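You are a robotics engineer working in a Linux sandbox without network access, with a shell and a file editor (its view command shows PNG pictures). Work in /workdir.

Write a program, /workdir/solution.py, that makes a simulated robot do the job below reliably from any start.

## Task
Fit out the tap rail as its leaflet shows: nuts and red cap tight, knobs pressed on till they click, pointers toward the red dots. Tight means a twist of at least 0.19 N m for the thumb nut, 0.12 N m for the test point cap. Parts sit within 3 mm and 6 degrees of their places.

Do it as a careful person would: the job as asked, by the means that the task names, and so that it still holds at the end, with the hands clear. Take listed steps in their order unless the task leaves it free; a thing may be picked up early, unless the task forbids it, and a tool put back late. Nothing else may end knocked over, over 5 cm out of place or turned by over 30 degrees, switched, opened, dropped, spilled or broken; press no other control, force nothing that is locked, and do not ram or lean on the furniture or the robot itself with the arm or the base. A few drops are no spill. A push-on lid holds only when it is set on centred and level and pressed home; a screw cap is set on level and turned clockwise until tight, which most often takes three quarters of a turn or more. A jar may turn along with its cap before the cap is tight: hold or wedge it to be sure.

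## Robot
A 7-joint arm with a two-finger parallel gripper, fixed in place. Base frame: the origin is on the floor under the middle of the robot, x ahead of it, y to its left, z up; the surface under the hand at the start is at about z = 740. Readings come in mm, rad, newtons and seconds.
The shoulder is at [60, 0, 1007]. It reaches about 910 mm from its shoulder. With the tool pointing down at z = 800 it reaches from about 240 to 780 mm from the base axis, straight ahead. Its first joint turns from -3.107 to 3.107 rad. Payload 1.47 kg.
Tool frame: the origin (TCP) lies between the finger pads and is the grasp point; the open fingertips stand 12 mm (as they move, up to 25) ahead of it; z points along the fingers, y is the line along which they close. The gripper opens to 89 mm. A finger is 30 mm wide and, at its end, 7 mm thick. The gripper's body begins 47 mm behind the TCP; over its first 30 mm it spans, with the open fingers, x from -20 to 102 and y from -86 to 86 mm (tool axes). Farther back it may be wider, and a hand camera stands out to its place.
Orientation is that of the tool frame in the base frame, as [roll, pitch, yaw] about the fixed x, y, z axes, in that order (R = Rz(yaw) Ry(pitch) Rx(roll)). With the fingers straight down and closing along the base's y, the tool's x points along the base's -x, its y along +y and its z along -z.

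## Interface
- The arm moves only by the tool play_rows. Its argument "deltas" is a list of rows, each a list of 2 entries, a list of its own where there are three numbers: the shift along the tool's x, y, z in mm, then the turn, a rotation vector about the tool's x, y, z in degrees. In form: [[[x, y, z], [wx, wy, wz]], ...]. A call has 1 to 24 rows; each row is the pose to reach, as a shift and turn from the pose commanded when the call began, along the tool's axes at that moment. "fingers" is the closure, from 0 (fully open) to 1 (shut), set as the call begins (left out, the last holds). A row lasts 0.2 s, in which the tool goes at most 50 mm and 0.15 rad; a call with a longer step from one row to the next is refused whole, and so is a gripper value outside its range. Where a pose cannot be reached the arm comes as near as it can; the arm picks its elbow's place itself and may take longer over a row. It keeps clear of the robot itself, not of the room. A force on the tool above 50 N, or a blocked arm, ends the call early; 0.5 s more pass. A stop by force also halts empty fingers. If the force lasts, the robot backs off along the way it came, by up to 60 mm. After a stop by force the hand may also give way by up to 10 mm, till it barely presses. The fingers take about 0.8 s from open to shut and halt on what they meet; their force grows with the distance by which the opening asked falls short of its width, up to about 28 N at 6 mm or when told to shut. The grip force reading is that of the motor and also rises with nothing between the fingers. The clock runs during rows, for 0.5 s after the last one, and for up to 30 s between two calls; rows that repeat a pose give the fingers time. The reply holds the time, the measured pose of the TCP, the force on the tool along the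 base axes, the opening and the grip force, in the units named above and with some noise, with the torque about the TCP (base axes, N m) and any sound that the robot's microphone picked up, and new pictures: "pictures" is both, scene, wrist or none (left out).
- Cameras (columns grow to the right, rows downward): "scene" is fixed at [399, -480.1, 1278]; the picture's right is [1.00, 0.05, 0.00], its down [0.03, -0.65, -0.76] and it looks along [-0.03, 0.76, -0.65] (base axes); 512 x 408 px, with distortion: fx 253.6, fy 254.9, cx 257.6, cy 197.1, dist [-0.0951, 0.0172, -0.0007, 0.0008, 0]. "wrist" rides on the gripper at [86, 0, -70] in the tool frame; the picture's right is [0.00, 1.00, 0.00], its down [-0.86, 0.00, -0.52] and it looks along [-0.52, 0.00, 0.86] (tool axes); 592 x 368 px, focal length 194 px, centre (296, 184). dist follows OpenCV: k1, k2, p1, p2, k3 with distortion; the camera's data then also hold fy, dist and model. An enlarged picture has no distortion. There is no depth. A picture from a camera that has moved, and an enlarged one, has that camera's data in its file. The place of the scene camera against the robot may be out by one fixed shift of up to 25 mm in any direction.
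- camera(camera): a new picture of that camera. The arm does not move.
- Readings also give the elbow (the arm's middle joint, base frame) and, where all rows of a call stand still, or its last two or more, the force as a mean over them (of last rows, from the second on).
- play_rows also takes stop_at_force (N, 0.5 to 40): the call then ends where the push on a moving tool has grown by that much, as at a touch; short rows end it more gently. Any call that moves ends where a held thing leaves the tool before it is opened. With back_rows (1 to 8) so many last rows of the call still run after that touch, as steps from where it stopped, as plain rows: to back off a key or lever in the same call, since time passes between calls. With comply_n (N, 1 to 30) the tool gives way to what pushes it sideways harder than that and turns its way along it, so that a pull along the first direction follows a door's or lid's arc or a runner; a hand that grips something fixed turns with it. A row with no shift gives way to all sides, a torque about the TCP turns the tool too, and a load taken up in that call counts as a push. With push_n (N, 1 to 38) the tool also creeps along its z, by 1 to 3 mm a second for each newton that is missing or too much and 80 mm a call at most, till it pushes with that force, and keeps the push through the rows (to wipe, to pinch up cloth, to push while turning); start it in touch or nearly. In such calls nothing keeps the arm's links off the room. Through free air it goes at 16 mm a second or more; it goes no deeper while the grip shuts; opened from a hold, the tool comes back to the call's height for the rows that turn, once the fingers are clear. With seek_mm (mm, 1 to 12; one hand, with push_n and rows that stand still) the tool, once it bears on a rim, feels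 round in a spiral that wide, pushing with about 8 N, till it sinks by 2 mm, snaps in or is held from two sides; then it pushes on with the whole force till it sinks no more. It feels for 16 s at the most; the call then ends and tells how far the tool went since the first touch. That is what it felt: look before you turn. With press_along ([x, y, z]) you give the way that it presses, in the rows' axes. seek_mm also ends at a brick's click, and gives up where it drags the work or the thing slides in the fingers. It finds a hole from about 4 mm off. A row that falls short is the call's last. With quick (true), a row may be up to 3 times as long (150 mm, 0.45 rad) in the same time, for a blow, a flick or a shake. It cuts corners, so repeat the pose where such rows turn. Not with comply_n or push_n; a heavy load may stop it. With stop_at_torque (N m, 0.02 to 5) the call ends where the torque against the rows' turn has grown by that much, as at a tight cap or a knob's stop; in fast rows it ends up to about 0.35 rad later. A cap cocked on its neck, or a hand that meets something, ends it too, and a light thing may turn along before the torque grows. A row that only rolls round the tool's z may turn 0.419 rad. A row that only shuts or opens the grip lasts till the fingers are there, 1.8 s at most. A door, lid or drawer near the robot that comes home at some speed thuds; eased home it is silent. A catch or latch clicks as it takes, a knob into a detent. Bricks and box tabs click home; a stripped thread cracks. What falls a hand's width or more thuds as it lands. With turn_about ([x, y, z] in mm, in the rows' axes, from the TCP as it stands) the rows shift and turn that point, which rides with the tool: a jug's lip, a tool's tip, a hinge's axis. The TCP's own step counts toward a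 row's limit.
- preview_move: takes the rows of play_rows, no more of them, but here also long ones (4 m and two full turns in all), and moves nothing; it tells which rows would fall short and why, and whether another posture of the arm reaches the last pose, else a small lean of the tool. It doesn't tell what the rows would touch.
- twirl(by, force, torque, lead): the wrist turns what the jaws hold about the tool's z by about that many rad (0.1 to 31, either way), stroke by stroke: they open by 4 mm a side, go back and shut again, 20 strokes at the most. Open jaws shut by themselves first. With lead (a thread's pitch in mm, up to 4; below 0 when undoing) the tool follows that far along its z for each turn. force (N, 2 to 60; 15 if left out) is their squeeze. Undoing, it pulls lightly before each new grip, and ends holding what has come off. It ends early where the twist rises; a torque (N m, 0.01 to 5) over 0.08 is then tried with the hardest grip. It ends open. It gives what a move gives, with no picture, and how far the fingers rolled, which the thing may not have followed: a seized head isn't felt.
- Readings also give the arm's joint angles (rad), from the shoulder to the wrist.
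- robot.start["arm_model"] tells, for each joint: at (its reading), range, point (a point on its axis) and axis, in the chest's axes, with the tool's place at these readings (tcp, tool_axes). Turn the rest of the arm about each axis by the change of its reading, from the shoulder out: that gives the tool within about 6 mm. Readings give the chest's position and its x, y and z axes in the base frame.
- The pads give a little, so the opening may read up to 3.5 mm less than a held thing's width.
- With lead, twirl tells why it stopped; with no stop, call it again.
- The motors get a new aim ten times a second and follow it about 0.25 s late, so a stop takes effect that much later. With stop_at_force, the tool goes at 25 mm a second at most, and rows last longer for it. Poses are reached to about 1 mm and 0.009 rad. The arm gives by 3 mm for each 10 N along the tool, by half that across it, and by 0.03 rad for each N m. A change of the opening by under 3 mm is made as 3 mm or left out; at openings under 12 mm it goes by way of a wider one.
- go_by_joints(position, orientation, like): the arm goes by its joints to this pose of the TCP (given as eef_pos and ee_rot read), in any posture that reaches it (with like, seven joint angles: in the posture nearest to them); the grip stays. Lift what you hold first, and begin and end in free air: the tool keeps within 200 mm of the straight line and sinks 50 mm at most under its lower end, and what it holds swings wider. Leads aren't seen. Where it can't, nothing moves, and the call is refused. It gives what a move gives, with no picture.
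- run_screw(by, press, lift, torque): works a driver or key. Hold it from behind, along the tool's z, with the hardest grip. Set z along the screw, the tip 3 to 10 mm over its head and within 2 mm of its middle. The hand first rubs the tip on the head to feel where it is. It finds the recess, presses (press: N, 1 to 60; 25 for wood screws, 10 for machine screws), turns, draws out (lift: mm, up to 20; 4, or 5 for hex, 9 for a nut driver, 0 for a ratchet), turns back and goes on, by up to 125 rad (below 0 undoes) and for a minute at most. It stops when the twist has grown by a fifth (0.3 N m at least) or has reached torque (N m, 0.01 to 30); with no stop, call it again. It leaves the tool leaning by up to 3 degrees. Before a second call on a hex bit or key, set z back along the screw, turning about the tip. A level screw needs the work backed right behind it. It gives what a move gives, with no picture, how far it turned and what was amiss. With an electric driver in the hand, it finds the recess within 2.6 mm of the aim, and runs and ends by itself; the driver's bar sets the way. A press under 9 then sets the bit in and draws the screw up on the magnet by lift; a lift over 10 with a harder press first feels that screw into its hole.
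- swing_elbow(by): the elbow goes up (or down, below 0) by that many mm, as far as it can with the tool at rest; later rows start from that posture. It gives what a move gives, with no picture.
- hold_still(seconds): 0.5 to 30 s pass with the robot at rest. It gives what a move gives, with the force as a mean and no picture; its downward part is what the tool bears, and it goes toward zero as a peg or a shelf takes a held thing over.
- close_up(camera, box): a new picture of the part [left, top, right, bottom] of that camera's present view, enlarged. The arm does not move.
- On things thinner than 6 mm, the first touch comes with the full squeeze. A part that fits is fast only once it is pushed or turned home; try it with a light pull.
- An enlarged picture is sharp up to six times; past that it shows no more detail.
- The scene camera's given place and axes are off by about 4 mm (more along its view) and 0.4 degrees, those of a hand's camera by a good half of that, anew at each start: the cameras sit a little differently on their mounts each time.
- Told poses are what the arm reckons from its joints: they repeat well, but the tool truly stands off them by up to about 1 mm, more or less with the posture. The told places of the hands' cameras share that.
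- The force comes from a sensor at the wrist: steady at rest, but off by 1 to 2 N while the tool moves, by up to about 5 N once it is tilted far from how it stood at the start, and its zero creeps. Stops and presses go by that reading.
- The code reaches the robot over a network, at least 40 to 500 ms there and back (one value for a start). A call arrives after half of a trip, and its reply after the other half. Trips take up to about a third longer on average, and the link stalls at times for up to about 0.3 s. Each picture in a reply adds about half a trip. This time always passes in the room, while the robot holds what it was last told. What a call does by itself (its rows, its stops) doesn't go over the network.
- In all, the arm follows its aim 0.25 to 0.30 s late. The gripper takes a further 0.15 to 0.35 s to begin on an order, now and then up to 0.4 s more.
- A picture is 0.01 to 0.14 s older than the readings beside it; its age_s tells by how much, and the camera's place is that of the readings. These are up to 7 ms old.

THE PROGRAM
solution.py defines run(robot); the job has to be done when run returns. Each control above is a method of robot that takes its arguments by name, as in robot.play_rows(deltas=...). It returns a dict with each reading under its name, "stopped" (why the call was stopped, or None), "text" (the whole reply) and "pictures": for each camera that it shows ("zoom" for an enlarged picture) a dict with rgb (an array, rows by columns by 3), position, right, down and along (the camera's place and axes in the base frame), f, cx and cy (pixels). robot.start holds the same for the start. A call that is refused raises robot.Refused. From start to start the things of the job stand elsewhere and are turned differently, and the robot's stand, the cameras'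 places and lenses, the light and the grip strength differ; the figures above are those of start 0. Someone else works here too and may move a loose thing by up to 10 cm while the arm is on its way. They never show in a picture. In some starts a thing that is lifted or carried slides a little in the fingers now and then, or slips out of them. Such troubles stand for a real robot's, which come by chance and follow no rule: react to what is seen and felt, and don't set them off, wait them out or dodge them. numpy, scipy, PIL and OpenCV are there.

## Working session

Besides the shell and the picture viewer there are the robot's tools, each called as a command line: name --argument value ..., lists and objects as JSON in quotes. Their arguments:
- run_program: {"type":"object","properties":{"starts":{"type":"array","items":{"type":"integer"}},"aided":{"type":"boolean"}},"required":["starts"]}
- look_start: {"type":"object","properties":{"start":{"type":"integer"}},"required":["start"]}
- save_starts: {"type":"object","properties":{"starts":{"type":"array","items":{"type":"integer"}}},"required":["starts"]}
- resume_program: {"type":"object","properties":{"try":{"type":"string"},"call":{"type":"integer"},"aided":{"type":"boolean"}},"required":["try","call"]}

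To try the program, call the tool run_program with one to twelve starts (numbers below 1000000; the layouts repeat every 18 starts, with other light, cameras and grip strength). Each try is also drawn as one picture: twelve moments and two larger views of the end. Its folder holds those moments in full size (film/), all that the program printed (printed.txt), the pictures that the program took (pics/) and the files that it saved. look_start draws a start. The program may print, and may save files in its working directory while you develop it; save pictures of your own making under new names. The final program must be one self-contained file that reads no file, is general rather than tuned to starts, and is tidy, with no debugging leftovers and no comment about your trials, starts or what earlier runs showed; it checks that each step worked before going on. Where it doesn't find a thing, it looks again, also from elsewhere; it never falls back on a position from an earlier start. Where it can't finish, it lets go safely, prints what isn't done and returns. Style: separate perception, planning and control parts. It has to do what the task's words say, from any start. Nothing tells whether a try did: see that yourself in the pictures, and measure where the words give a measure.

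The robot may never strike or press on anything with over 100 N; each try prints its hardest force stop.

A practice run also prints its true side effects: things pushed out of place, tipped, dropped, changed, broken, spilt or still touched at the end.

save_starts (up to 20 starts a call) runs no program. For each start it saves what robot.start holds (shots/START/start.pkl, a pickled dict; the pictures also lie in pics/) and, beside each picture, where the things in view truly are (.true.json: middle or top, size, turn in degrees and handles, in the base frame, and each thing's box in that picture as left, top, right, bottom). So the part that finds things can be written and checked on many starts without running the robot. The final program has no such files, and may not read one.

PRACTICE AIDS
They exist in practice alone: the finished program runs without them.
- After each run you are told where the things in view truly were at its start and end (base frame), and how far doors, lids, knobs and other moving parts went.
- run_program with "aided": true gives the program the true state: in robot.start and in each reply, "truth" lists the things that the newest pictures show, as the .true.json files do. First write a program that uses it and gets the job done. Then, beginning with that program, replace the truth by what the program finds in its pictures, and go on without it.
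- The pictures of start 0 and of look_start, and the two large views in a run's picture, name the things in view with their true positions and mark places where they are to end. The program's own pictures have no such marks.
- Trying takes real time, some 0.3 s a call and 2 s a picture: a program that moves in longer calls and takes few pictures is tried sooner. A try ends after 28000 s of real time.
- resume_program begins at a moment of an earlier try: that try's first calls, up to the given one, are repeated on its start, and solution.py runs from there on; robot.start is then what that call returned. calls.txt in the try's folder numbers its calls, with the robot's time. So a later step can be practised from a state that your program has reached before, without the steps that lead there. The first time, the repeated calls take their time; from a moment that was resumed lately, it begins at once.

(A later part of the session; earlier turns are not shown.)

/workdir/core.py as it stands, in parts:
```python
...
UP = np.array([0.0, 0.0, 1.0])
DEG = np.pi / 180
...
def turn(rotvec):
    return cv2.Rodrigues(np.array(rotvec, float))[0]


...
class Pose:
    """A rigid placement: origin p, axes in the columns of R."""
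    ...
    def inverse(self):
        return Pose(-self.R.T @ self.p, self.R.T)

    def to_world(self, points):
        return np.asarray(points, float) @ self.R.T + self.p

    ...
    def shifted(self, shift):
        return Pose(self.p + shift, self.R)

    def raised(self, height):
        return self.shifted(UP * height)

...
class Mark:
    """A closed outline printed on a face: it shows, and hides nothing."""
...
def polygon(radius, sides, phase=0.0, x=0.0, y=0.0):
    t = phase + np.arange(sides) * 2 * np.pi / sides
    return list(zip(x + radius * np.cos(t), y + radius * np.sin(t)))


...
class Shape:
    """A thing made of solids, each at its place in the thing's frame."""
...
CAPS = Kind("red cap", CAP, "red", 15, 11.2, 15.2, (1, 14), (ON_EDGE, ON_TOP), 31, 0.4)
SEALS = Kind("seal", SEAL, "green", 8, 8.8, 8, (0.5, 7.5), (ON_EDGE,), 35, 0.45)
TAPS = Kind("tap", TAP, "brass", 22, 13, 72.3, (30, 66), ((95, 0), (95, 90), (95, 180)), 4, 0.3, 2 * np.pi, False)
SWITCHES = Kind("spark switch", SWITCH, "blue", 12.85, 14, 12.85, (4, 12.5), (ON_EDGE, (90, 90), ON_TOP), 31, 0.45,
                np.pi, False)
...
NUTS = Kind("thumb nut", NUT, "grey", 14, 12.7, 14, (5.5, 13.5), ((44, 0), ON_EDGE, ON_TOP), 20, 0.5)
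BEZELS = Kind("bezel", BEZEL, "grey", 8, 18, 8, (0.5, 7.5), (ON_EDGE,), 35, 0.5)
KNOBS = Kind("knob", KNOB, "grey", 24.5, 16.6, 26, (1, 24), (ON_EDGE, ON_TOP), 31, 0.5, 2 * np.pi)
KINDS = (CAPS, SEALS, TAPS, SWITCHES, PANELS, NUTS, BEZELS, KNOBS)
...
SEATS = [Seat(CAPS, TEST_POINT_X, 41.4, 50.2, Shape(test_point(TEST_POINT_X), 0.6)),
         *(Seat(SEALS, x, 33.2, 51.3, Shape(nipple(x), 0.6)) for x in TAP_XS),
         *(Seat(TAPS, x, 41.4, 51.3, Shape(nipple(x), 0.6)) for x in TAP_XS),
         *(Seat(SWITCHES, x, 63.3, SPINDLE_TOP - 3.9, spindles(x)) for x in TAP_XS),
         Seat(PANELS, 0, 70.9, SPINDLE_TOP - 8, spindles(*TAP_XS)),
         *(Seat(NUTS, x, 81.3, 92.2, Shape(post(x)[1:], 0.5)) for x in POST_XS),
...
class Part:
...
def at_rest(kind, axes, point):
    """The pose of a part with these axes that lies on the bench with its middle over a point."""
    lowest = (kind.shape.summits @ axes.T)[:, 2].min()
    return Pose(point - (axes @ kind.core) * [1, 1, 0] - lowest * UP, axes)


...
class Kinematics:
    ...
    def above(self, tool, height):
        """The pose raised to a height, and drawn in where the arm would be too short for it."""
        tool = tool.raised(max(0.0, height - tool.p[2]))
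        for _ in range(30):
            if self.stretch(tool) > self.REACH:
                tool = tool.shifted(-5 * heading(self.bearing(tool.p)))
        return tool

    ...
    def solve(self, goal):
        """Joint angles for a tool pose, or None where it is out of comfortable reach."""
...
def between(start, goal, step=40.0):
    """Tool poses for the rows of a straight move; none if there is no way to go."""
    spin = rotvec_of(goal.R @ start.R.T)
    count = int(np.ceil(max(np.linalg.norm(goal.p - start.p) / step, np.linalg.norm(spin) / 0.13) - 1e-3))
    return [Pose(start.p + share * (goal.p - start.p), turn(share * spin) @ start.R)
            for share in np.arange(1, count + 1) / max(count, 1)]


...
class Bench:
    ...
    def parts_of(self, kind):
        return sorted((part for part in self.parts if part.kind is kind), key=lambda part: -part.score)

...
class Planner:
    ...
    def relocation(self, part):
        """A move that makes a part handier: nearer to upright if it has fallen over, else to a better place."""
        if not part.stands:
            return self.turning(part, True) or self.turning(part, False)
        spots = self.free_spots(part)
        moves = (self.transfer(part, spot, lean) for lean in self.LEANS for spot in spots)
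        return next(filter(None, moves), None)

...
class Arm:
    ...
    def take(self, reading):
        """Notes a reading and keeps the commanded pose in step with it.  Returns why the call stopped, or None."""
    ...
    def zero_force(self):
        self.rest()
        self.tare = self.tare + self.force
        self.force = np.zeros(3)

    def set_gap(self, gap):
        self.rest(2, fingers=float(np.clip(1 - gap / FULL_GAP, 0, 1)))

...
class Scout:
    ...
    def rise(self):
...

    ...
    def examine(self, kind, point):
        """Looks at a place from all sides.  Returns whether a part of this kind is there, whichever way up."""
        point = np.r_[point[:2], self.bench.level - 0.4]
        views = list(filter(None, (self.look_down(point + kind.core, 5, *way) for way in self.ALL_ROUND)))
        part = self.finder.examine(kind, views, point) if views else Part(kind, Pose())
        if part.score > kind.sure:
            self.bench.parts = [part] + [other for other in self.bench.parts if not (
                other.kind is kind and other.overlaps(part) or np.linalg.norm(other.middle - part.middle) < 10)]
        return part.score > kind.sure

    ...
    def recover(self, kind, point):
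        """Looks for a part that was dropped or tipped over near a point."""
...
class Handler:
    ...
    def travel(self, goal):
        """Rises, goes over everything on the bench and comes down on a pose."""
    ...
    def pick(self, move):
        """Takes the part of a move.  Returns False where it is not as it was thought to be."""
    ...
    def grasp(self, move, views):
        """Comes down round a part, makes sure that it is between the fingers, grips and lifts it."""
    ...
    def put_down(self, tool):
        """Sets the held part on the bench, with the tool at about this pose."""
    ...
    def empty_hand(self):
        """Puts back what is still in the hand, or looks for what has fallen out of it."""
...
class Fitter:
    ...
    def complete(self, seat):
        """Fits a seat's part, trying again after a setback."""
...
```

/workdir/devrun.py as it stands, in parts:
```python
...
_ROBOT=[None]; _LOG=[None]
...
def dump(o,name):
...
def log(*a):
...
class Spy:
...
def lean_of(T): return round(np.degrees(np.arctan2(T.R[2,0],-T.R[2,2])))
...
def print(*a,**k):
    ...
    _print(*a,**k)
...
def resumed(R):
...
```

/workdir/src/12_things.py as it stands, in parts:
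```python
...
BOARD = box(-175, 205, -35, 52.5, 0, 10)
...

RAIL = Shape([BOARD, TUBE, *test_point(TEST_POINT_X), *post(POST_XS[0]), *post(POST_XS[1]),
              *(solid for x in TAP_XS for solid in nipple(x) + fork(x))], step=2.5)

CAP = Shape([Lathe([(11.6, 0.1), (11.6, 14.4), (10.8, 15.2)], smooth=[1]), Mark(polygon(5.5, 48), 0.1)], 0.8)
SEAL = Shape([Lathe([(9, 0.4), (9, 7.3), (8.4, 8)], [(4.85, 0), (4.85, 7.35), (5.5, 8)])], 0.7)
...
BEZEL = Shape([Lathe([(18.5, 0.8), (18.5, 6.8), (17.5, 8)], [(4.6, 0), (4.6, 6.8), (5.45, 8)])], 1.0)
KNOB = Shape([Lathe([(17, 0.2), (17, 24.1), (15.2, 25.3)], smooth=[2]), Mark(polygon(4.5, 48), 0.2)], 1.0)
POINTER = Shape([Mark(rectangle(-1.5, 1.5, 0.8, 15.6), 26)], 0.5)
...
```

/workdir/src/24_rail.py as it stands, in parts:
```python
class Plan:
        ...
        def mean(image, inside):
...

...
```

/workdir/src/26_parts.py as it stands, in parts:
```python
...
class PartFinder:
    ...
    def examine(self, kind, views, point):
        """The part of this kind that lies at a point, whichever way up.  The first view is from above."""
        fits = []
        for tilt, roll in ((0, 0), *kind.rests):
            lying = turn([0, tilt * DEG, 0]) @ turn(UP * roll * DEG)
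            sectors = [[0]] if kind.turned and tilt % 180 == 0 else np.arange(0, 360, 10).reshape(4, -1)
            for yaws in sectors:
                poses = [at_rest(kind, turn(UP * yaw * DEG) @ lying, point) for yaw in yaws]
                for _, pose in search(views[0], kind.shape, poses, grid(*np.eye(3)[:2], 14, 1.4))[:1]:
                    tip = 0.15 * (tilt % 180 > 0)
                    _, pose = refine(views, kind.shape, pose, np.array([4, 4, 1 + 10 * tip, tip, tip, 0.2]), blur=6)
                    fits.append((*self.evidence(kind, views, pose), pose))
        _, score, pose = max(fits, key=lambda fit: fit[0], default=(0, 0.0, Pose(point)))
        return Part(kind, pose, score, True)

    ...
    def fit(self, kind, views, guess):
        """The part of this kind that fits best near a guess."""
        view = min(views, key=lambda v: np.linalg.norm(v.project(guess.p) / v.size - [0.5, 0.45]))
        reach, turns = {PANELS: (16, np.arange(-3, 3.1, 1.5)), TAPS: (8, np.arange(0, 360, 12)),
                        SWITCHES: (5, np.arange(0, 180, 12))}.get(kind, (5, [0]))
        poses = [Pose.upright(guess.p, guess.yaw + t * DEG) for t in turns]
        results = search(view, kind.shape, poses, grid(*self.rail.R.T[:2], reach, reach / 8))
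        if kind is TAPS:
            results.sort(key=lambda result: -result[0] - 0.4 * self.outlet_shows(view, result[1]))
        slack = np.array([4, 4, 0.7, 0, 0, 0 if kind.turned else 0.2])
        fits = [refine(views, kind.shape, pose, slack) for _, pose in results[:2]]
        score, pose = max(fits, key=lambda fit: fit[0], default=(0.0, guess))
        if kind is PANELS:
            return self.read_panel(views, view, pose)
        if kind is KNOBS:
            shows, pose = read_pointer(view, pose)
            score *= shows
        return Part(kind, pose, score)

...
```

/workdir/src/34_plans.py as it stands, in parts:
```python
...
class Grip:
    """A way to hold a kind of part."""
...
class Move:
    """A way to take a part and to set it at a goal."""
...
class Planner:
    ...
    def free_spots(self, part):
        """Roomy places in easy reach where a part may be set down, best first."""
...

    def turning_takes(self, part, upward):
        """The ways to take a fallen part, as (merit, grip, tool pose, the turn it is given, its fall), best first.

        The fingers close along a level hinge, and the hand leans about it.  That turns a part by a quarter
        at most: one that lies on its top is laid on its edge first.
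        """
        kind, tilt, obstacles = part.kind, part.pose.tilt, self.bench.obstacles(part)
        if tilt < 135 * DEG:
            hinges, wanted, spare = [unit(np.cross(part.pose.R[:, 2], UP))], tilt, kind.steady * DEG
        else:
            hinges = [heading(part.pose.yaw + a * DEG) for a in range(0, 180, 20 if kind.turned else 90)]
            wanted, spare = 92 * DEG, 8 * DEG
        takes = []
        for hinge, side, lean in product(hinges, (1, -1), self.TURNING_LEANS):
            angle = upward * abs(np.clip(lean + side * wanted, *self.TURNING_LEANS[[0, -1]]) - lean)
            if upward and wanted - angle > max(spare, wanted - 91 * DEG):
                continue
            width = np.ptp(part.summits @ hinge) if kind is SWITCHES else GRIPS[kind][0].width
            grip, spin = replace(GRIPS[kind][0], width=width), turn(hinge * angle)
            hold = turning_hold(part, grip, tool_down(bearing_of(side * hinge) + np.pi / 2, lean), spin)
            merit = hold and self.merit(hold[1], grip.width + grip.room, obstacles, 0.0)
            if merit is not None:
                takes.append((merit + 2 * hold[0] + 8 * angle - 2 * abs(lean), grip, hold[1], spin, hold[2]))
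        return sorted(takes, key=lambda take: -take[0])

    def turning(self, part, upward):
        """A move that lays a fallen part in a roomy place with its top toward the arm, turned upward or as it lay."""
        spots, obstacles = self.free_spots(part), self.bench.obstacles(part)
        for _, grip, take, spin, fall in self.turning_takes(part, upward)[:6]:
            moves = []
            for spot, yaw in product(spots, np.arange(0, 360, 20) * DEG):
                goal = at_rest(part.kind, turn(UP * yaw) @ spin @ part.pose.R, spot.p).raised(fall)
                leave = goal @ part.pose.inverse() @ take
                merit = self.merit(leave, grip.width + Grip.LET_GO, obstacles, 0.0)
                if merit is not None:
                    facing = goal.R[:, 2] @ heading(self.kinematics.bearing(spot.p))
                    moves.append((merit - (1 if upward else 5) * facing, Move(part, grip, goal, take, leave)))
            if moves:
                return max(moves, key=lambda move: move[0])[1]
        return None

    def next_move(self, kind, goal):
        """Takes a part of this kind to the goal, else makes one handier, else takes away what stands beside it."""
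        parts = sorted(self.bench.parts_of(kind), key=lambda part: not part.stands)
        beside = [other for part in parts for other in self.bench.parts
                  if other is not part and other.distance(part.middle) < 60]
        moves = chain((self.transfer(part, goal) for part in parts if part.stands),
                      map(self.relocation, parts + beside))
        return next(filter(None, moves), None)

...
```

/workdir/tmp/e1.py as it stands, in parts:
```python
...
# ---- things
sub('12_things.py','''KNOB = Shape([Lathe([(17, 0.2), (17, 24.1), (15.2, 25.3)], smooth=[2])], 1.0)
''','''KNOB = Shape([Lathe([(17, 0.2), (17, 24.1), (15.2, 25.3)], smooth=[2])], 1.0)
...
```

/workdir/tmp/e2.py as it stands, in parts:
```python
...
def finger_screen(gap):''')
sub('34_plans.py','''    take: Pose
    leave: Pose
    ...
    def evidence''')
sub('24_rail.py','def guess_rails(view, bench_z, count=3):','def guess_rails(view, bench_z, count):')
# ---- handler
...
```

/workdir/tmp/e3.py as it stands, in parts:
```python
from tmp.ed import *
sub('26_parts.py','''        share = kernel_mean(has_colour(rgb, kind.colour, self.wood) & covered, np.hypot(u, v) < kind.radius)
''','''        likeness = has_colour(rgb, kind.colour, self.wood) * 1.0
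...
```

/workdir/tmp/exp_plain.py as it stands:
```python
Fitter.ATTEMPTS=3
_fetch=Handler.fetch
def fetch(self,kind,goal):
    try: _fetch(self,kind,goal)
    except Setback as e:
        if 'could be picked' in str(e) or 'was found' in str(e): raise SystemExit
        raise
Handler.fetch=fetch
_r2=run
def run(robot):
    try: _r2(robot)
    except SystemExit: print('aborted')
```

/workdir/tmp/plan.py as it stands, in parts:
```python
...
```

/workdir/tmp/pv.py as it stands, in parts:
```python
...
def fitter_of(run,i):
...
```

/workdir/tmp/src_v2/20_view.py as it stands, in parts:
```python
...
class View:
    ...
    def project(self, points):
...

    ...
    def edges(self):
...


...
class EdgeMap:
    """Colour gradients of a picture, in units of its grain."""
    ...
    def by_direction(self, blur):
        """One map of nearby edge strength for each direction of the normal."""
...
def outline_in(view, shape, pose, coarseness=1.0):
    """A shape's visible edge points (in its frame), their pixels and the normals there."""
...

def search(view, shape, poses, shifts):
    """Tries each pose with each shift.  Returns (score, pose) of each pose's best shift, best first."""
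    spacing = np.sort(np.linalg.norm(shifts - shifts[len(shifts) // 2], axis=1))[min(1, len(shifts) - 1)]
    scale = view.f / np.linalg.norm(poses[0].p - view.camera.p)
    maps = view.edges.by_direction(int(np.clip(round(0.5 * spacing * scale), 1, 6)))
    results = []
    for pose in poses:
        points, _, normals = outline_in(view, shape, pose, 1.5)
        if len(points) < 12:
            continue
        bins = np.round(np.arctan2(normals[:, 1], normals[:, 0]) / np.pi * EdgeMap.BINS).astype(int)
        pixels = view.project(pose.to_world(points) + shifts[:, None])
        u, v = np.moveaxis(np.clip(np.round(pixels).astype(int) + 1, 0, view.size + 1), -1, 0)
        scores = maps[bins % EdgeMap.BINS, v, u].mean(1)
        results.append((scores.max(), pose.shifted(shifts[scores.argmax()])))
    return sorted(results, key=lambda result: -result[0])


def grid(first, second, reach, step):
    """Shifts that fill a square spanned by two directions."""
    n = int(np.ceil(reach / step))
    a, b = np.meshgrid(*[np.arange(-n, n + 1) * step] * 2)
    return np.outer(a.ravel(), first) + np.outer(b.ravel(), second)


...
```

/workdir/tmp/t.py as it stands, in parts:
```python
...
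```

View /workdir/tmp/a.png

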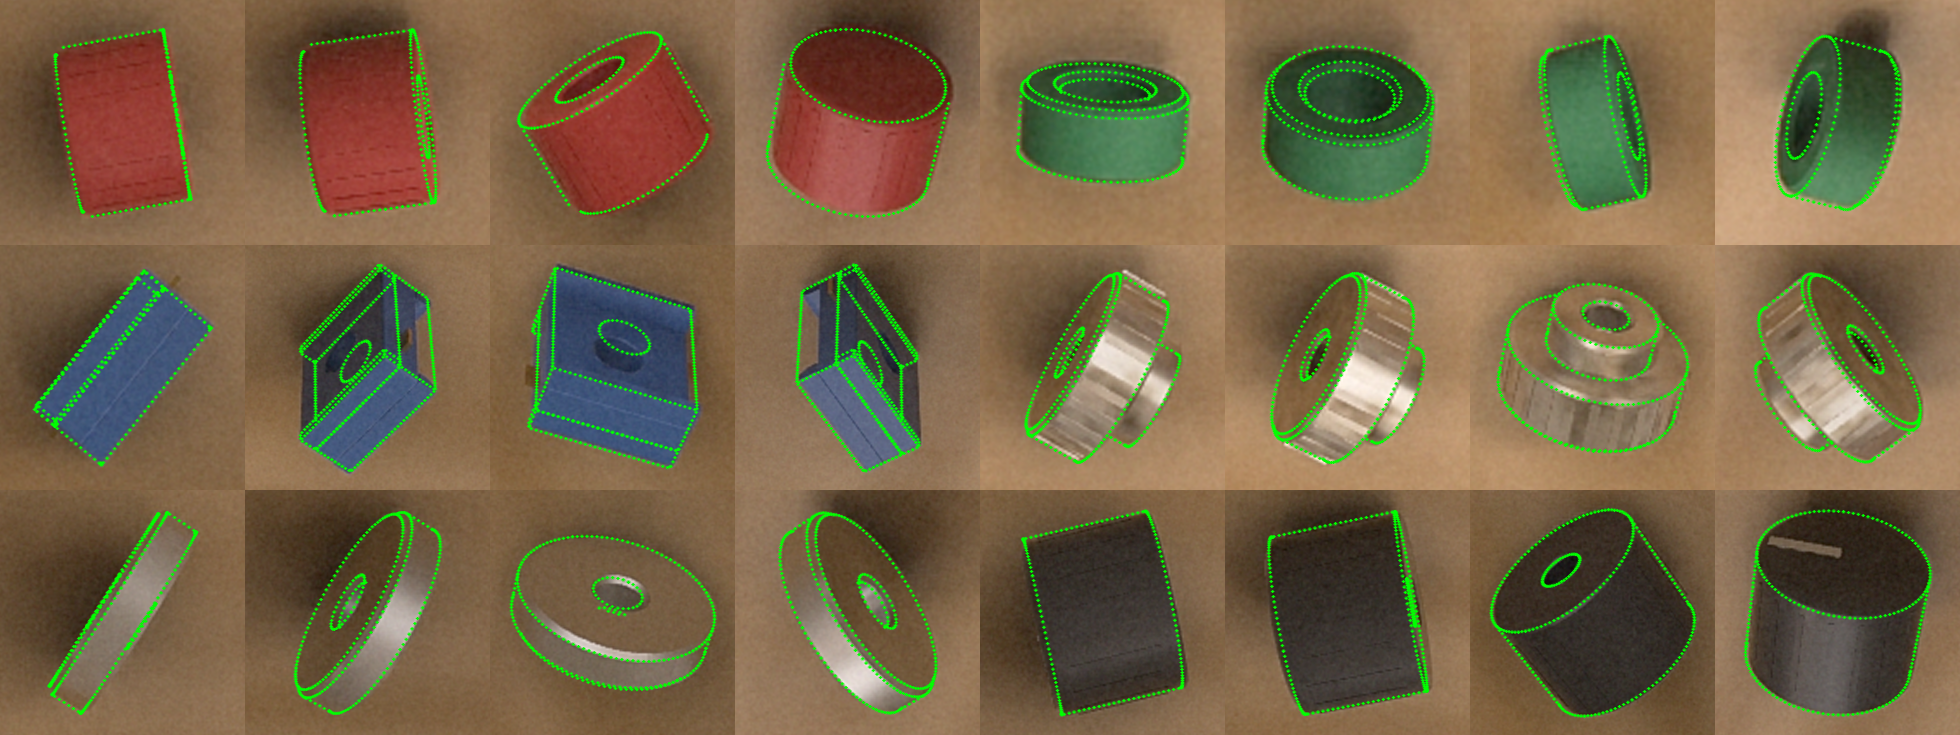

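```bash
cd /workdir && grep -n "search(" src/*.py && ./py - <<'E'
from tmp.ed import *
between('20_view.py','def search(','def grid(','''def search(views, shape, poses, shifts):
    """Tries each pose with each shift.  Returns (score, pose) of each pose's best shift, best first."""
    spacing = np.sort(np.linalg.norm(shifts - shifts[len(shifts) // 2], axis=1))[min(1, len(shifts) - 1)]
    results = []
    for pose in poses:
        hits = [np.zeros((len(shifts), 0))]
        for view in views:
            scale = view.f / np.linalg.norm(poses[0].p - view.camera.p)
            maps = view.edges.by_direction(int(np.clip(round(0.5 * spacing * scale), 1, 6)))
            points, _, normals = outline_in(view, shape, pose, 1.5)
            bins = np.round(np.arctan2(normals[:, 1], normals[:, 0]) / np.pi * EdgeMap.BINS).astype(int)
            pixels = view.project(pose.to_world(points) + shifts[:, None])
            u, v = np.moveaxis(np.clip(np.round(pixels).astype(int) + 1, 0, view.size + 1), -1, 0)
            hits.append(maps[bins % EdgeMap.BINS, v, u])
        hits = np.hstack(hits)
        if hits.shape[1] >= 12:
            scores = hits.mean(1)
            results.append((scores.max(), pose.shifted(shifts[scores.argmax()])))
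    return sorted(results, key=lambda result: -result[0])


''')
import re
for f in ('24_rail.py','26_parts.py'):
    s=open('src/'+f).read(); s=s.replace('search(view, ','search([view], ').replace('search(views[0], ','search(views, '); open('src/'+f,'w').write(s)
sub('26_parts.py','''whichever way up.  The first view is from above."""''','''whichever way up."""''')
sub('26_parts.py','''np.arange(0, 360, 10).reshape(4, -1)''','''np.arange(0, 360, 8).reshape(5, -1)''')
sub('12_things.py','''Mark(polygon(5.5, 48), 0.1)''','''bore_mark(5.5, 0.1)''')
sub('12_things.py','''Mark(polygon(4.5, 48), 0.2)''','''bore_mark(4.4, 0.2)''')
sub('12_things.py','''RAIL = Shape([BOARD''','''def bore_mark(radius, z):
    """The mouth of a blind bore.  It alone tells which way up its part is, so its many corners give it weight."""
    return Mark(polygon(radius, 140), z)


RAIL = Shape([BOARD''')
E
./mkexp; ./py tmp/t.py
```

```text
src/20_view.py:121:def search(view, shape, poses, shifts):
src/24_rail.py:67:    results = search(view, RAIL, poses, grid(heading(guess.yaw), heading(guess.yaw + np.pi / 2), 70, 4))
src/24_rail.py:82:        results = search(view, RAIL, [rail], grid(across[:, 0], across[:, 1], 12, 1.0))
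src/26_parts.py:130:                for _, pose in search(views[0], kind.shape, poses, grid(*np.eye(3)[:2], 14, 1.4))[:1]:
src/26_parts.py:166:        results = search(view, kind.shape, poses, grid(*self.rail.R.T[:2], reach, reach / 8))
src/26_parts.py:182:        fits = search(view, PANEL_FACE, poses, np.outer(np.arange(-90, 90.1, 1.0), rough.R[:, 0]))
src/26_parts.py:289:    results = search(view, kind.shape, [rail @ seat.pose], np.outer(np.arange(-4, seat.depth + 6, 0.4), UP))
src/42_scout.py:122:    def search(self, kind):
src/43_handler.py:35:            self.scout.search(kind)
red cap 4.6s [ 0.99  0.16 -0.02] [352.23   0.62] [209.58   0.56]
seal 2.8s [-0.08 -1.   -0.02] [367.98   0.67] [341.4    0.65]
spark switch 17.9s [ 0.77 -0.64  0.  ] [378.93   0.56] [114.28   0.37]
thumb nut 6.4s [ 0.86 -0.52 -0.01] [302.53   0.54] [-81.93   0.24]
bezel 3.1s [ 0.84 -0.54 -0.01] [237.62   0.5 ] [217.5   0.5]
knob 3.9s [0.98 0.22 0.03] [367.61   0.64] [226.09   0.52]
```

```bash
cd /workdir && tail -2 runs/032_start20/calls.txt; cat > exp.py <<'E'
RESUME=('032_start20',20)
def run(robot):
    R=_ROBOT[0]=Spy(robot); _LOG[0]=open('log.txt','w'); _T0[0]=_time.time()
    F=resumed(R); H=F.handler; S=H.scout; B=F.bench; P=F.planner; A=F.arm
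    for kind in (CAPS,SEALS,SWITCHES,NUTS,BEZELS,KNOBS):
        log('KIND',kind.name,R.n)
        for i in range(6):
          try:
            parts=[p for p in B.parts_of(kind) if not p.stands]
            if not parts: break
            part=parts[0]
            if i==0 and kind in (SWITCHES,NUTS,KNOBS):
                part.pose=part.pose@Pose(kind.height*UP,turn([np.pi,0,0]))
            m=P.relocation(part)
            if m is None: log('NO MOVE'); break
            log('move',R.n,'tilt',part.pose.tilt/DEG,m.goal.tilt/DEG,lean_of(m.take),lean_of(m.leave),A.kinematics.solve(m.take),A.kinematics.solve(m.leave))
            if i==0 and kind in (SWITCHES,NUTS,KNOBS):
                H.travel(m.take.raised(80)); A.set_gap(m.grip.width+m.grip.room); A.zero_force()
                H.see_between_fingers=lambda part,views:part.pose
                H.grasp(m,[]); del H.see_between_fingers
            elif not H.pick(m): log('NOT PICKED'); continue
            H.put_down(m.leave)
          except Setback as e:
            log('SETBACK',e); 
            try: H.empty_hand()
            except Setback as e: log('SETBACK2',e); break
        dump((F,R.n),'ck%d.pkl'%KINDS.index(kind))
    S.rise(); dump((F,R.n),'ck20.pkl'); log('END',R.n)
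E
./mkexp
```

```text
239 444.1 s play_rows
240 444.3 s close_up
```

resume_program --try "032_start20" --call 240

```text
start 20: the program ran to its end; ended at 1411 s after 501 calls; force stops 0; side effects: none; picture: runs/033_start20/film.png
truly, at the start (base frame, mm): tap seal middle [300.0, -460.0, 744.0], turned 41.0 degrees; gas tap middle [401.0, -563.0, 776.0], turned 103.0 degrees; spark switch middle [172.0, -480.0, 746.0], turned -139.0 degrees; bezel middle [312.0, -398.0, 744.0], turned -104.0 degrees; tap seal middle [384.0, -333.0, 744.0], turned 32.0 degrees; gas tap middle [167.0, -346.0, 776.0], turned -49.0 degrees; spark switch middle [-47.0, -695.0, 746.0], turned 143.0 degrees; bezel middle [60.0, -420.0, 744.0], turned 165.0 degrees; tap seal middle [434.0, -635.0, 744.0], turned 168.0 degrees; gas tap middle [486.0, -396.0, 776.0], turned -40.0 degrees; spark switch middle [-126.0, -684.0, 746.0], turned 168.0 degrees; bezel middle [135.0, -417.0, 744.0], turned 84.0 degrees; control panel middle [202.0, -664.0, 745.0], turned 179.0 degrees; control knob middle [-116.0, -623.0, 753.0], turned -33.0 degrees; control knob middle [-147.0, -516.0, 753.0], turned 45.0 degrees; control knob middle [-35.0, -483.0, 753.0], turned 84.0 degrees
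truly, at the end (base frame, mm): tap seal middle [-28.0, -404.0, 744.0], turned 53.0 degrees; gas tap middle [401.0, -563.0, 776.0], turned 103.0 degrees; spark switch middle [237.0, -283.0, 746.0], turned -180.0 degrees; bezel middle [-88.0, -344.0, 744.0], turned 45.0 degrees; tap seal middle [384.0, -333.0, 744.0], turned 32.0 degrees; gas tap middle [167.0, -346.0, 776.0], turned -49.0 degrees; spark switch middle [-47.0, -695.0, 746.0], turned 143.0 degrees; bezel middle [60.0, -420.0, 744.0], turned 165.0 degrees; tap seal middle [434.0, -635.0, 744.0], turned 168.0 degrees; gas tap middle [486.0, -396.0, 776.0], turned -40.0 degrees; spark switch middle [-126.0, -684.0, 746.0], turned 168.0 degrees; bezel middle [135.0, -417.0, 744.0], turned 84.0 degrees; control panel middle [202.0, -664.0, 745.0], turned 179.0 degrees; control knob middle [-116.0, -623.0, 753.0], turned -33.0 degrees; control knob middle [-147.0, -516.0, 753.0], turned 45.0 degrees; control knob middle [364.0, -438.0, 753.0], turned -175.0 degrees
```

```bash
cd /workdir && cat runs/033_start20/log.txt
```

```text
KIND red cap 240
move 240 tilt 88.77 13.77 -15 60 [-0.95  0.08  0.    2.65  0.69  0.37  1.39] [-0.52  0.64  0.    1.97 -0.58  1.48  2.82]
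   look_at red cap [ 306.05 -292.55] -> 0.73 [-0.33 -0.12 -0.  ] -0.0
   grasp gap 22.0 28.3 [-13.65   0.    23.48] foot z 9.75
   examine #274 red cap [ 269.6 -282.7] -> 0.84 [ 270.3  -283.31  747.62] axis [ 0.  0. -1.]
   put_down #274
move 274 tilt 180.0 88.0 60 -32 [-0.52  0.64  0.    1.97 -0.58  1.47  2.82] [-0.85  0.51  0.    1.94  0.02  1.25  0.02]
   look_at red cap [ 270.3  -283.31] -> 0.83 [-0.19  0.19 -0.  ] 0.0
   grasp gap 22.0 27.7 [-5.41  0.   20.27] foot z 11.1
   examine #309 red cap [ 316.16 -284.8 ] -> 0.65 [ 316.18 -284.6   750.84] axis [-0.67  0.75  0.03]
   put_down #309
move 309 tilt 88.32 88.32 0 0 [-0.84  0.12  0.    2.56  0.    0.46  0.  ] [-0.84  0.11  0.    2.57  0.    0.47  0.  ]
   look_at red cap [ 321.23 -290.27] -> 0.76 [ 0.25  0.12 -0.  ] -0.0
   grasp gap 22.0 27.8 [ 6.07  0.   22.26] foot z 10.0
   examine #342 red cap [ 314.41 -284.04] -> 0.67 [ 314.65 -283.47  750.74] axis [-0.67  0.75  0.02]
   put_down #342
move 342 tilt 88.8 88.8 0 0 [-0.84  0.14  0.    2.56  0.    0.44  0.  ] [-0.84  0.13  0.    2.56  0.    0.44  0.  ]
   look_at red cap [ 319.72 -289.13] -> 0.79 [ 0.14 -0.05 -0.  ] 0.0
   grasp gap 22.0 28.0 [ 3.97  0.   14.21] foot z 10.3
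   examine #375 red cap [ 314.59 -282.92] -> 0.65 [ 314.94 -283.22  750.51] axis [-0.67  0.74  0.01]
   put_down #375
move 375 tilt 89.23 89.23 0 0 [-0.84  0.11  0.    2.57  0.    0.46 -0.01] [-0.84  0.11  0.    2.57  0.    0.47 -0.01]
   look_at red cap [ 320.07 -288.83] -> 0.78 [-0.21 -0.07 -0.  ] -0.0
   grasp gap 22.0 27.4 [ 6.5   0.   21.79] foot z 10.26
   examine #408 red cap [ 314.2  -283.37] -> 0.67 [ 314.85 -283.72  750.87] axis [-0.68  0.73  0.02]
   put_down #408
move 408 tilt 88.89 88.89 0 0 [-0.84  0.14  0.    2.56  0.    0.44 -0.02] [-0.84  0.13  0.    2.56  0.    0.44 -0.02]
   look_at red cap [ 320.03 -289.28] -> 0.78 [ 0.08  0.08 -0.  ] 0.0
   grasp gap 22.0 28.1 [ 4.54  0.   14.37] foot z 10.3
   examine #442 red cap [ 314.36 -285.03] -> 0.67 [ 314.99 -283.98  750.67] axis [-0.68  0.73  0.03]
   put_down #442
KIND seal 442
move 442 tilt 90.99 30.99 0 60 [-1.71  0.01  0.    2.72  0.    0.42 -0.06] [-1.32  0.59  0.    2.07 -0.91  1.31  2.71]
   look_at seal [  14.98 -323.6 ] -> 0.7 [-0.1  -0.03 -0.  ] 0.0
   grasp gap 16.5 1.2 [-13.07   0.    21.95] foot z 7.37
   examine #477 seal [ -28.74 -404.99] -> 0.77 [ -28.31 -404.24  744.23] axis [-0.  0.  1.]
   put_down #477
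KIND spark switch 477
move 477 tilt 90.03 90.03 0 0 [-0.61  0.36  0.    2.19  0.    0.59  0.08] [-0.7   0.4   0.    2.12  0.    0.62 -0.01]
   grasp gap 26.0 27.7 [15.46  0.   19.1 ] foot z 13.49
   examine #508 spark switch [ 450.65 -328.98] -> 0.56 [ 449.87 -329.07  755.16] axis [ 0.77 -0.64  0.  ]
   put_down #508
move 508 tilt 89.96 29.96 0 60 [-0.7   0.47  0.    2.04  0.    0.64 -0.  ] [-0.62  0.61  0.    2.01 -0.53  1.48  2.85]
   look_at spark switch [ 444.94 -324.95] -> 0.66 [0.1  0.56 0.  ] 0.26
   grasp gap 26.0 27.9 [-15.98   0.    13.21] foot z 14.69
   examine #542 spark switch [ 238.12 -284.26] -> 0.75 [ 236.61 -283.02  746.35] axis [-0. -0.  1.]
   put_down #542
KIND thumb nut 542
move 542 tilt 89.62 14.62 -15 60 [-2.07  0.08  0.    2.61  0.57  0.5   1.11] [-1.02  0.69  0.    1.89  1.04  1.28 -2.59]
   grasp gap 26.0 27.6 [-17.06   0.    24.6 ] foot z 11.63
   examine #575 thumb nut [ 469.   -281.92] -> 0.6 [ 463.51 -283.64  746.83] axis [ 0.  0. -1.]
   put_down #575
move 575 tilt 180.0 88.0 -32 60 [-0.6   0.81  0.    1.43 -0.03  1.46 -0.05] [-1.04  0.71  0.    1.87  1.02  1.29 -2.59]
   look_at thumb nut [ 463.51 -283.64] -> 0.62 [ 0.07  0.22 -0.  ] 0.0
   grasp gap 25.2 27.6 [ 3.22  0.   17.18] foot z 13.14
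   examine #609 thumb nut [ 457.44 -303.42] -> 0.68 [ 451.52 -300.2   747.07] axis [ 0. -0.  1.]
   put_down #609
KIND bezel 609
move 609 tilt 90.55 15.55 -15 60 [-0.9   0.84  0.    1.33 -0.09  1.22 -0.29] [-1.51  0.57  0.    2.11 -0.8   1.35  2.77]
   look_at bezel [ 396.23 -467.99] -> 0.62 [0.09 0.04 0.  ] 0.0
   grasp gap 36.0 27.9 [-13.57   0.    22.03] foot z 17.69
   examine #643 bezel [ -87.73 -346.51] -> 0.65 [ -88.39 -344.06  743.71] axis [-0. -0.  1.]
   put_down #643
KIND knob 643
move 643 tilt 91.5 0.0 -32 59 [-1.17  0.3   0.    2.35  1.02  0.66  0.87] [-1.2   0.59  0.    2.09  1.76  0.88 -2.61]
   grasp gap 33.5 28.0 [-15.44   0.    27.99] foot z 16.06
   examine #675 knob [ 409.42 -467.87] -> 0.79 [ 404.83 -464.03  752.76] axis [ 0. -0. -1.]
   put_down #675
move 675 tilt 180.0 88.0 -32 60 [-0.79  1.07  0.    0.98 -0.3   1.58 -0.52] [-1.32  0.62  0.    2.05  1.4   1.06 -2.59]
   look_at knob [ 404.83 -464.03] -> 0.77 [-0.17  0.46  0.  ] -0.0
   grasp gap 33.2 27.5 [-5.08  0.   10.1 ] foot z 25.02
   examine #708 knob [ 380.87 -433.68] -> 0.72 [ 374.95 -432.61  757.48] axis [ 0.99  0.14 -0.01]
   put_down #708
move 708 tilt 90.53 30.53 0 60 [-0.93  0.5   0.    1.96  0.    0.68 -1.07] [-1.29  0.59  0.    2.06  1.42  1.05 -2.58]
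   look_at knob [ 362.07 -434.37] -> 0.81 [ 0.84  0.12 -0.  ] 0.7
   grasp gap 32.8 28.2 [-21.32   0.    17.47] foot z 15.65
   examine #741 knob [ 371.89 -437.69] -> 0.75 [ 364.04 -437.87  753.12] axis [0. 0. 1.]
   put_down #741
END 741
```

```bash
cd /workdir && ./py - <<'E'
from tmp.ed import *
sub('34_plans.py','def turning_takes(self, part, upward):','def turning_takes(self, part, upward, obstacles):')
sub('34_plans.py','kind, tilt, obstacles = part.kind, part.pose.tilt, self.bench.obstacles(part)','kind, tilt = part.kind, part.pose.tilt')
between('34_plans.py','    def turning(self, part, upward):','    def next_move(','''    def turning(self, part, upward):
        """A move that sets a fallen part down in a roomy place, turned upward or as it lay.

        Unless it then stands, it is laid so that the next move can turn it on.
        """
        spots, obstacles = self.free_spots(part), self.bench.obstacles(part)
        for _, grip, take, spin, fall in self.turning_takes(part, upward, obstacles)[:4]:
            moves = []
            for spot, yaw in product(spots, np.arange(0, 360, 24) * DEG):
                laid = Part(part.kind, at_rest(part.kind, turn(UP * yaw) @ spin @ part.pose.R, spot.p))
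                leave = laid.pose.raised(fall) @ part.pose.inverse() @ take
                merit = self.merit(leave, grip.width + Grip.LET_GO, obstacles, 0.0)
                if merit is not None and laid.pose.tilt > 40 * DEG:
                    onward = self.turning_takes(laid, True, obstacles)
                    merit = merit + onward[0][0] if onward else None
                if merit is not None:
                    moves.append((merit, Move(part, grip, laid.pose, take, leave)))
            if moves:
                return max(moves, key=lambda move: move[0])[1]
        return None

''')
E
cp tmp/exp_plain.py exp.py; ./mkexp; ./py tmp/plan.py | cut -c1-75; grep -A40 "SEAT 6" runs/028_start17/log.txt | head -40;  grep -B3 -A40 "SEAT 11" runs/029_start24/log.txt | head -70
```

```text
red cap 90 0 0.5s r 570 lean 30 -> -32 tilt after 28 fall 0.0 band x [ 5.09
red cap 180 0 1.3s r 570 lean -32 -> 60 tilt after 88 fall 0.0 band x [-4.1
seal 90 0 0.5s r 519 lean 0 -> 60 tilt after 30 fall 0.0 band x [-12.75  -5
tap 95 0 0.4s r 582 lean 60 -> -32 tilt after 3 fall 0.0 band x [ -0.62 -21
tap 95 90 1.9s r 662 lean 0 -> -0 tilt after 95 fall 0.0 band x [-29.18   6
tap 95 180 0.6s r 368 lean -32 -> 60 tilt after 3 fall 0.0 band x [-11.16  
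spark switch 90 0 0.5s r 493 lean -32 -> 58 tilt after 0 fall 0.0 band x [-
spark switch 90 90 0.5s r 493 lean -32 -> 58 tilt after 0 fall 0.0 band x [
spark switch 180 0 1.4s r 709 lean -32 -> 60 tilt after 88 fall 0.0 band x 
thumb nut 44 0 0.6s r 439 lean 0 -> 44 tilt after 0 fall 0.0 band x [-12.6 
thumb nut 90 0 0.5s r 501 lean -15 -> 60 tilt after 15 fall 0.0 band x [-12
thumb nut 180 0 2.2s r 501 lean 60 -> -32 tilt after 88 fall 0.0 band x [ -
bezel 90 0 0.5s r 421 lean 0 -> 60 tilt after 30 fall 0.0 band x [-12.75  -
knob 90 0 0.5s r 493 lean -15 -> 60 tilt after 15 fall 0.0 band x [-12.43  
knob 180 0 1.6s r 647 lean -32 -> 60 tilt after 88 fall 0.0 band x [-4.61  
tap 95 0 0.6s r 713 lean -32 -> 60 tilt after 3 fall 0.0 band x [-11.16  20
tap 95 90 0.6s r 324 lean -32 -> 60 tilt after 3 fall 0.0 band x [-16.3   1
tap 95 180 0.5s r 713 lean -32 -> 60 tilt after 3 fall 0.0 band x [-11.16  
spark switch 90 0 0.6s r 661 lean -15 -> 60 tilt after 15 fall 0.0 band x [
spark switch 90 90 0.6s r 574 lean -15 -> 60 tilt after 15 fall 0.0 band x 
spark switch 180 0 1.5s r 661 lean -32 -> 60 tilt after 88 fall 0.0 band x 
thumb nut 44 0 0.5s r 483 lean 0 -> 44 tilt after 0 fall 0.0 band x [-12.6 
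thumb nut 90 0 0.6s r 502 lean -15 -> 60 tilt after 15 fall 0.0 band x [-12
thumb nut 180 0 2.2s r 483 lean 60 -> -32 tilt after 88 fall 0.0 band x [ -
bezel 90 0 0.5s r 342 lean -15 -> 60 tilt after 15 fall 0.0 band x [-12.81 
knob 90 0 0.5s r 711 lean -15 -> 60 tilt after 15 fall 0.0 band x [-12.43  
knob 180 0 1.7s r 711 lean -32 -> 60 tilt after 88 fall 0.0 band x [-4.61  
SEAT 6 tap at x = 70 on the rail call 268 t 451.8 real 438 j [ 0.24  0.52 -0.05  1.64  0.03  0.99 -0.01]
   next_move tap RELOCATE to [548.3  235.03 741.3 ] grip 0 lean 30 clear 34.95 32.9
   look_at tap [801.55 352.97] -> 0.48 [-0.08  0.5  -0.3 ] 0.55
   grasp gap 8.0 27.8 [-23.99   0.    53.43] foot z 0.39
   next_move tap direct grip 0 lean 0 clear 40.18 60.0
   look_at tap [548.3  235.03] -> 0.56 [-1.38 -0.91  0.05] -0.48
   grasp gap 8.0 28.5 [-0.86  0.   55.86] foot z -1.36
    STOP #298 play_rows stopped in row 5: the held thing left the tool; the commanded pose is now the measured one
    HEARD #298 thud
PRINT #298 tap at x = 70 on the rail: the arm did not arrive: stopped in row 5: the held thing left the tool; the commanded pose is now the measured one
   survey 0 knob 0.85 691,-156; knob 0.81 724,-97; control 0.92 759,176; knob 0.66 622,-159; thumb n 0.83 778,-46; spark s 0.80 533,-174; bezel 0.78 523,-21; bezel 0.78 575,-95; spark s 0.77 553,148; bezel 0.77 515,-104; spark s 0.74 790,-125; thumb n 0.67 555,320; tap 0.36 568,271;
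   next_move tap direct grip 0 lean 0 clear 19.76 60.0
   look_at tap [567.56 270.7 ] -> GONE
   survey 0 knob 0.85 691,-156; knob 0.81 725,-97; knob 0.80 623,-159; control 0.91 759,176; spark s 0.83 532,-174; thumb n 0.83 778,-45; bezel 0.79 514,-104; bezel 0.77 522,-21; bezel 0.77 575,-95; spark s 0.76 553,147; spark s 0.73 789,-125; thumb n 0.66 556,319; tap 0.33 567,269;
   next_move tap direct grip 0 lean 0 clear 28.16 60.0
   look_at tap [566.77 268.6 ] -> 0.35 [ 0.81  2.74 -0.2 ] 179.96
   next_move tap direct grip 0 lean 0 clear 25.9 60.0
   look_at tap [567.58 271.34] -> 0.25 [0.32 3.84 0.15] 178.05
   next_move tap direct grip 0 lean 0 clear 23.09 60.0
   look_at tap [567.9  275.18] -> 0.35 [ 0.49 -3.74  0.13] 178.29
   next_move tap direct grip 0 lean 0 clear 25.81 60.0
   look_at tap [568.39 271.44] -> 0.24 [-0.02 -4.33  0.13] -179.41
   next_move tap direct grip 0 lean 0 clear 27.28 60.0
   look_at tap [568.36 267.11] -> 0.34 [-0.09  3.58  0.24] 177.7
   next_move tap direct grip 0 lean 0 clear 26.11 60.0
   look_at tap [568.27 270.69] -> GONE
   survey 0 knob 0.85 691,-156; knob 0.81 724,-98; knob 0.80 623,-159; control 0.92 758,176; thumb n 0.82 778,-46; spark s 0.81 532,-173; spark s 0.77 553,147; bezel 0.77 575,-95; bezel 0.77 523,-21; bezel 0.77 515,-104; spark s 0.75 789,-125; thumb n 0.67 555,319; tap 0.34 566,269;
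   next_move tap direct grip 0 lean 0 clear 28.4 60.0
   look_at tap [566.37 268.7 ] -> 0.34 [ 1.62  2.08 -0.14] 179.69
PRINT #384 tap at x = 70 on the rail: no tap could be picked up
   next_move tap direct grip 0 lean 0 clear 25.66 60.0
   look_at tap [568.   270.78] -> 0.25 [ 0.99 -6.65  0.1 ] 178.28
   next_move tap direct grip 0 lean 0 clear 26.67 60.0
   look_at tap [568.99 264.13] -> 0.35 [-1.07  9.49  0.48] -9.39
   next_move tap direct grip 0 lean 0 clear 22.23 60.0
   look_at tap [567.92 273.62] -> 0.34 [ 0.74 -1.69  0.45] -178.98
   next_move tap direct grip 0 lean 0 clear 26.17 60.0
   look_at tap [568.66 271.93] -> 0.26 [-0.    7.5   0.13] 179.86
   next_move tap direct grip 0 lean 0 clear 18.4 60.0
   look_at tap [568.66 279.43] -> 0.42 [ 0.37 -2.01  0.4 ] 179.64
   sight_held 0.87 [-0.1   0.22  0.22] -0.01 | free 0.87 [-0.1   0.25  0.25] [-0.77 -0.21  0.01]
   insert [ 0.13  0.71 -0.22]
   sight_seated 0.9 [0.06 0.24 0.45] -0.17
SEAT 11 thumb nut at x = -112 on the rail call 428 t 715.0 real 806 j [-0.19  0.51  0.25  1.68 -0.14  0.98 -1.46]
   next_move thumb nut direct grip 0 lean 0 clear 47.26 49.9
   look_at thumb nut [550.78 247.43] -> 0.77 [-0.08  0.15 -0.41] -0.0
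    STOP #438 play_rows stopped in row 6: the held thing left the tool; the commanded pose is now the measured one
PRINT #438 thumb nut at x = -112 on the rail: the arm did not arrive: stopped in row 6: the held thing left the tool; the commanded pose is now the measured one
   next_move thumb nut direct grip 0 lean 0 clear 10.38 60.0
   look_at thumb nut [ 565.43 -115.09] -> 0.65 [-0.21  0.25 -0.3 ] -0.0
   grasp gap 25.9 28.0 [-0.09  0.   28.84] foot z -0.14
   sight_held 0.73 [-0.09  0.22 -0.01] 0.0 | free 0.76 [-0.94  0.26  0.58] [-0.05 -1.24 -0.  ]
   sight_pin [ 0.06 -0.21 -1.15]
   insert [-0.37 -0.06  6.73]
   twirl 17.45  853.4
   twirl 15.71  851.2
   twirl 1.76 the twist at the wrist rose to 851.0
   twist 0.27
   sight_seated 0.53 [-0.13 -0.31  1.4 ] 0.0
SEAT 12 thumb nut at x = 122 on the rail call 480 t 939.9 real 1003 j [ 0.47  0.53 -0.33  1.62  0.2   1.02  2.17]
   survey 0 knob 0.70 794,-264; knob 0.63 792,-170; knob 0.59 629,-219; bezel 0.83 471,219; bezel 0.83 423,-6; bezel 0.80 363,109; thumb n 0.51 583,267;
   next_move thumb nut direct grip 0 lean 0 clear 47.39 26.89
   look_at thumb nut [582.74 267.14] -> 0.5 [ 0.43 -0.14 -0.64] -0.0
   grasp gap 25.6 28.2 [-2.54  0.   33.96] foot z -5.27
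   sight_held 0.62 [0.   0.2  0.03] 0.0 | free 0.65 [-0.99  0.19  0.76] [ 0.09 -1.26 -0.  ]
   sight_pin [-0.41 -0.71  0.1 ]
   insert [-0.67  0.53 -5.48]
   twirl 17.45  850.6
   twirl 15.71  851.1
   twirl 15.71  851.4
   twirl 15.71  852.7
   twirl 15.71  853.8
PRINT #536 thumb nut at x = 122 on the rail: it did not come tight: None
   sight_seated 0.51 [-0.73  0.18 -4.93] -0.0
   twirl 18.85  848.0
   twirl 15.71  847.9
   twirl 15.71  848.7
   twirl 15.71  848.6
   twirl 15.71  848.1
PRINT #552 thumb nut at x = 122 on the rail: it did not come tight: None
   sight_seated 0.51 [-0.6   0.16 -5.32] -0.0
   twirl 18.85  847.9
   twirl 15.71  848.2
   twirl 15.71  849.2
```

```bash
cd /workdir && cat > tmp/exp_slip.py <<'E'
def run(robot):
    R=_ROBOT[0]=Spy(robot); _LOG[0]=open('log.txt','w'); _T0[0]=_time.time()
    F=resumed(R); R.n=CALL; H=F.handler; S=H.scout; B=F.bench; A=F.arm
    A.take(robot.start); A.aim=A.pose
    kind=SEATS[RESUME[1]].kind
    B.parts.remove(min(B.parts_of(kind),key=lambda p:np.linalg.norm((p.middle-A.pose.p)[:2])) if kind is not TAPS else B.parts_of(kind)[0])
    try:
        A.set_gap(30); S.recover(kind,A.pose.p)
        for seat in SEATS[RESUME[1]:LAST]: F.complete(seat)
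    except Setback as e: print('Stopped',e)
    H.empty_hand(); S.rise()
E
(echo "RESUME=('028_start17',6); CALL=298; LAST=7"; cat tmp/exp_slip.py) > exp.py; ./mkexp; ./py -c "
from tmp.pv import *
F=fitter_of('028_start17',6); print(F.bench.parts[0].__dict__.keys(), F.__dict__.keys(), F.arm.__dict__.keys())"
```

```text
dict_keys(['kind', 'pose', 'score']) dict_keys(['handler', 'arm', 'camera', 'bench', 'planner', 'rail', 'visited', 'clicks']) dict_keys(['robot', 'kinematics', 'aim', 'tare', 'clicks', 'reading', 'pose', 'still', 'gap', 'joints', 'force'])
```

resume_program --try "028_start17" --call 298

```text
start 17: the program ran to its end; ended at 672 s after 88 calls; force stops 0; side effects: none; picture: runs/034_start17/film.png
truly, at the start (base frame, mm): tap seal middle [695.0, 341.0, 744.0], turned 97.0 degrees; gas tap middle [520.0, 67.0, 776.0], turned 142.0 degrees; spark switch middle [553.0, 148.0, 746.0], turned -105.0 degrees; bezel middle [575.0, -95.0, 744.0], turned -6.0 degrees; tap seal middle [573.0, 76.0, 744.0], turned -170.0 degrees; gas tap middle [502.0, 252.0, 776.0], turned -164.0 degrees; spark switch middle [790.0, -125.0, 746.0], turned -138.0 degrees; bezel middle [522.0, -21.0, 744.0], turned 116.0 degrees; tap seal middle [555.0, 274.0, 744.0], turned -28.0 degrees; gas tap middle [789.0, 346.0, 776.0], turned 120.0 degrees; spark switch middle [532.0, -173.0, 746.0], turned -2.0 degrees; bezel middle [515.0, -103.0, 744.0], turned 82.0 degrees; control panel middle [758.0, 171.0, 745.0], turned -91.0 degrees; control knob middle [623.0, -159.0, 753.0], turned 92.0 degrees; control knob middle [724.0, -97.0, 753.0], turned 70.0 degrees; control knob middle [691.0, -156.0, 753.0], turned -80.0 degrees
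truly, at the end (base frame, mm): gas tap middle [657.0, 185.0, 818.0], turned -90.0 degrees; spark switch middle [553.0, 148.0, 746.0], turned -105.0 degrees; bezel middle [575.0, -95.0, 744.0], turned -6.0 degrees; tap seal middle [644.0, 115.0, 778.0], turned -169.0 degrees; gas tap middle [657.0, 115.0, 818.0], turned -90.0 degrees; spark switch middle [790.0, -125.0, 746.0], turned -138.0 degrees; bezel middle [522.0, -21.0, 744.0], turned 116.0 degrees; tap seal middle [644.0, 185.0, 778.0], turned -48.0 degrees; gas tap middle [569.0, 284.0, 767.0], turned 169.0 degrees; spark switch middle [532.0, -173.0, 746.0], turned -2.0 degrees; bezel middle [515.0, -103.0, 744.0], turned 82.0 degrees; control panel middle [758.0, 171.0, 745.0], turned -91.0 degrees; control knob middle [623.0, -159.0, 753.0], turned 92.0 degrees; control knob middle [724.0, -97.0, 753.0], turned 70.0 degrees; control knob middle [691.0, -156.0, 753.0], turned -80.0 degrees; thumb nut middle [503.0, 311.0, 747.0], turned 117.0 degrees
tap at x = 70 on the rail: the fingers met something over the thumb nut
tap at x = 70 on the rail: the fingers met something over the thumb nut
tap at x = 70 on the rail: the fingers met something over the thumb nut
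tap at x = 70 on the rail: the fingers met something over the tap
tap at x = 70 on the rail: the fingers met something over the tap
tap at x = 70 on the rail: the fingers met something over the tap
tap at x = 70 on the rail: the fingers met something over the tap
tap at x = 70 on the rail: the fingers met something over the tap
Stopped the tap at x = 70 on the rail could not be fitted
```

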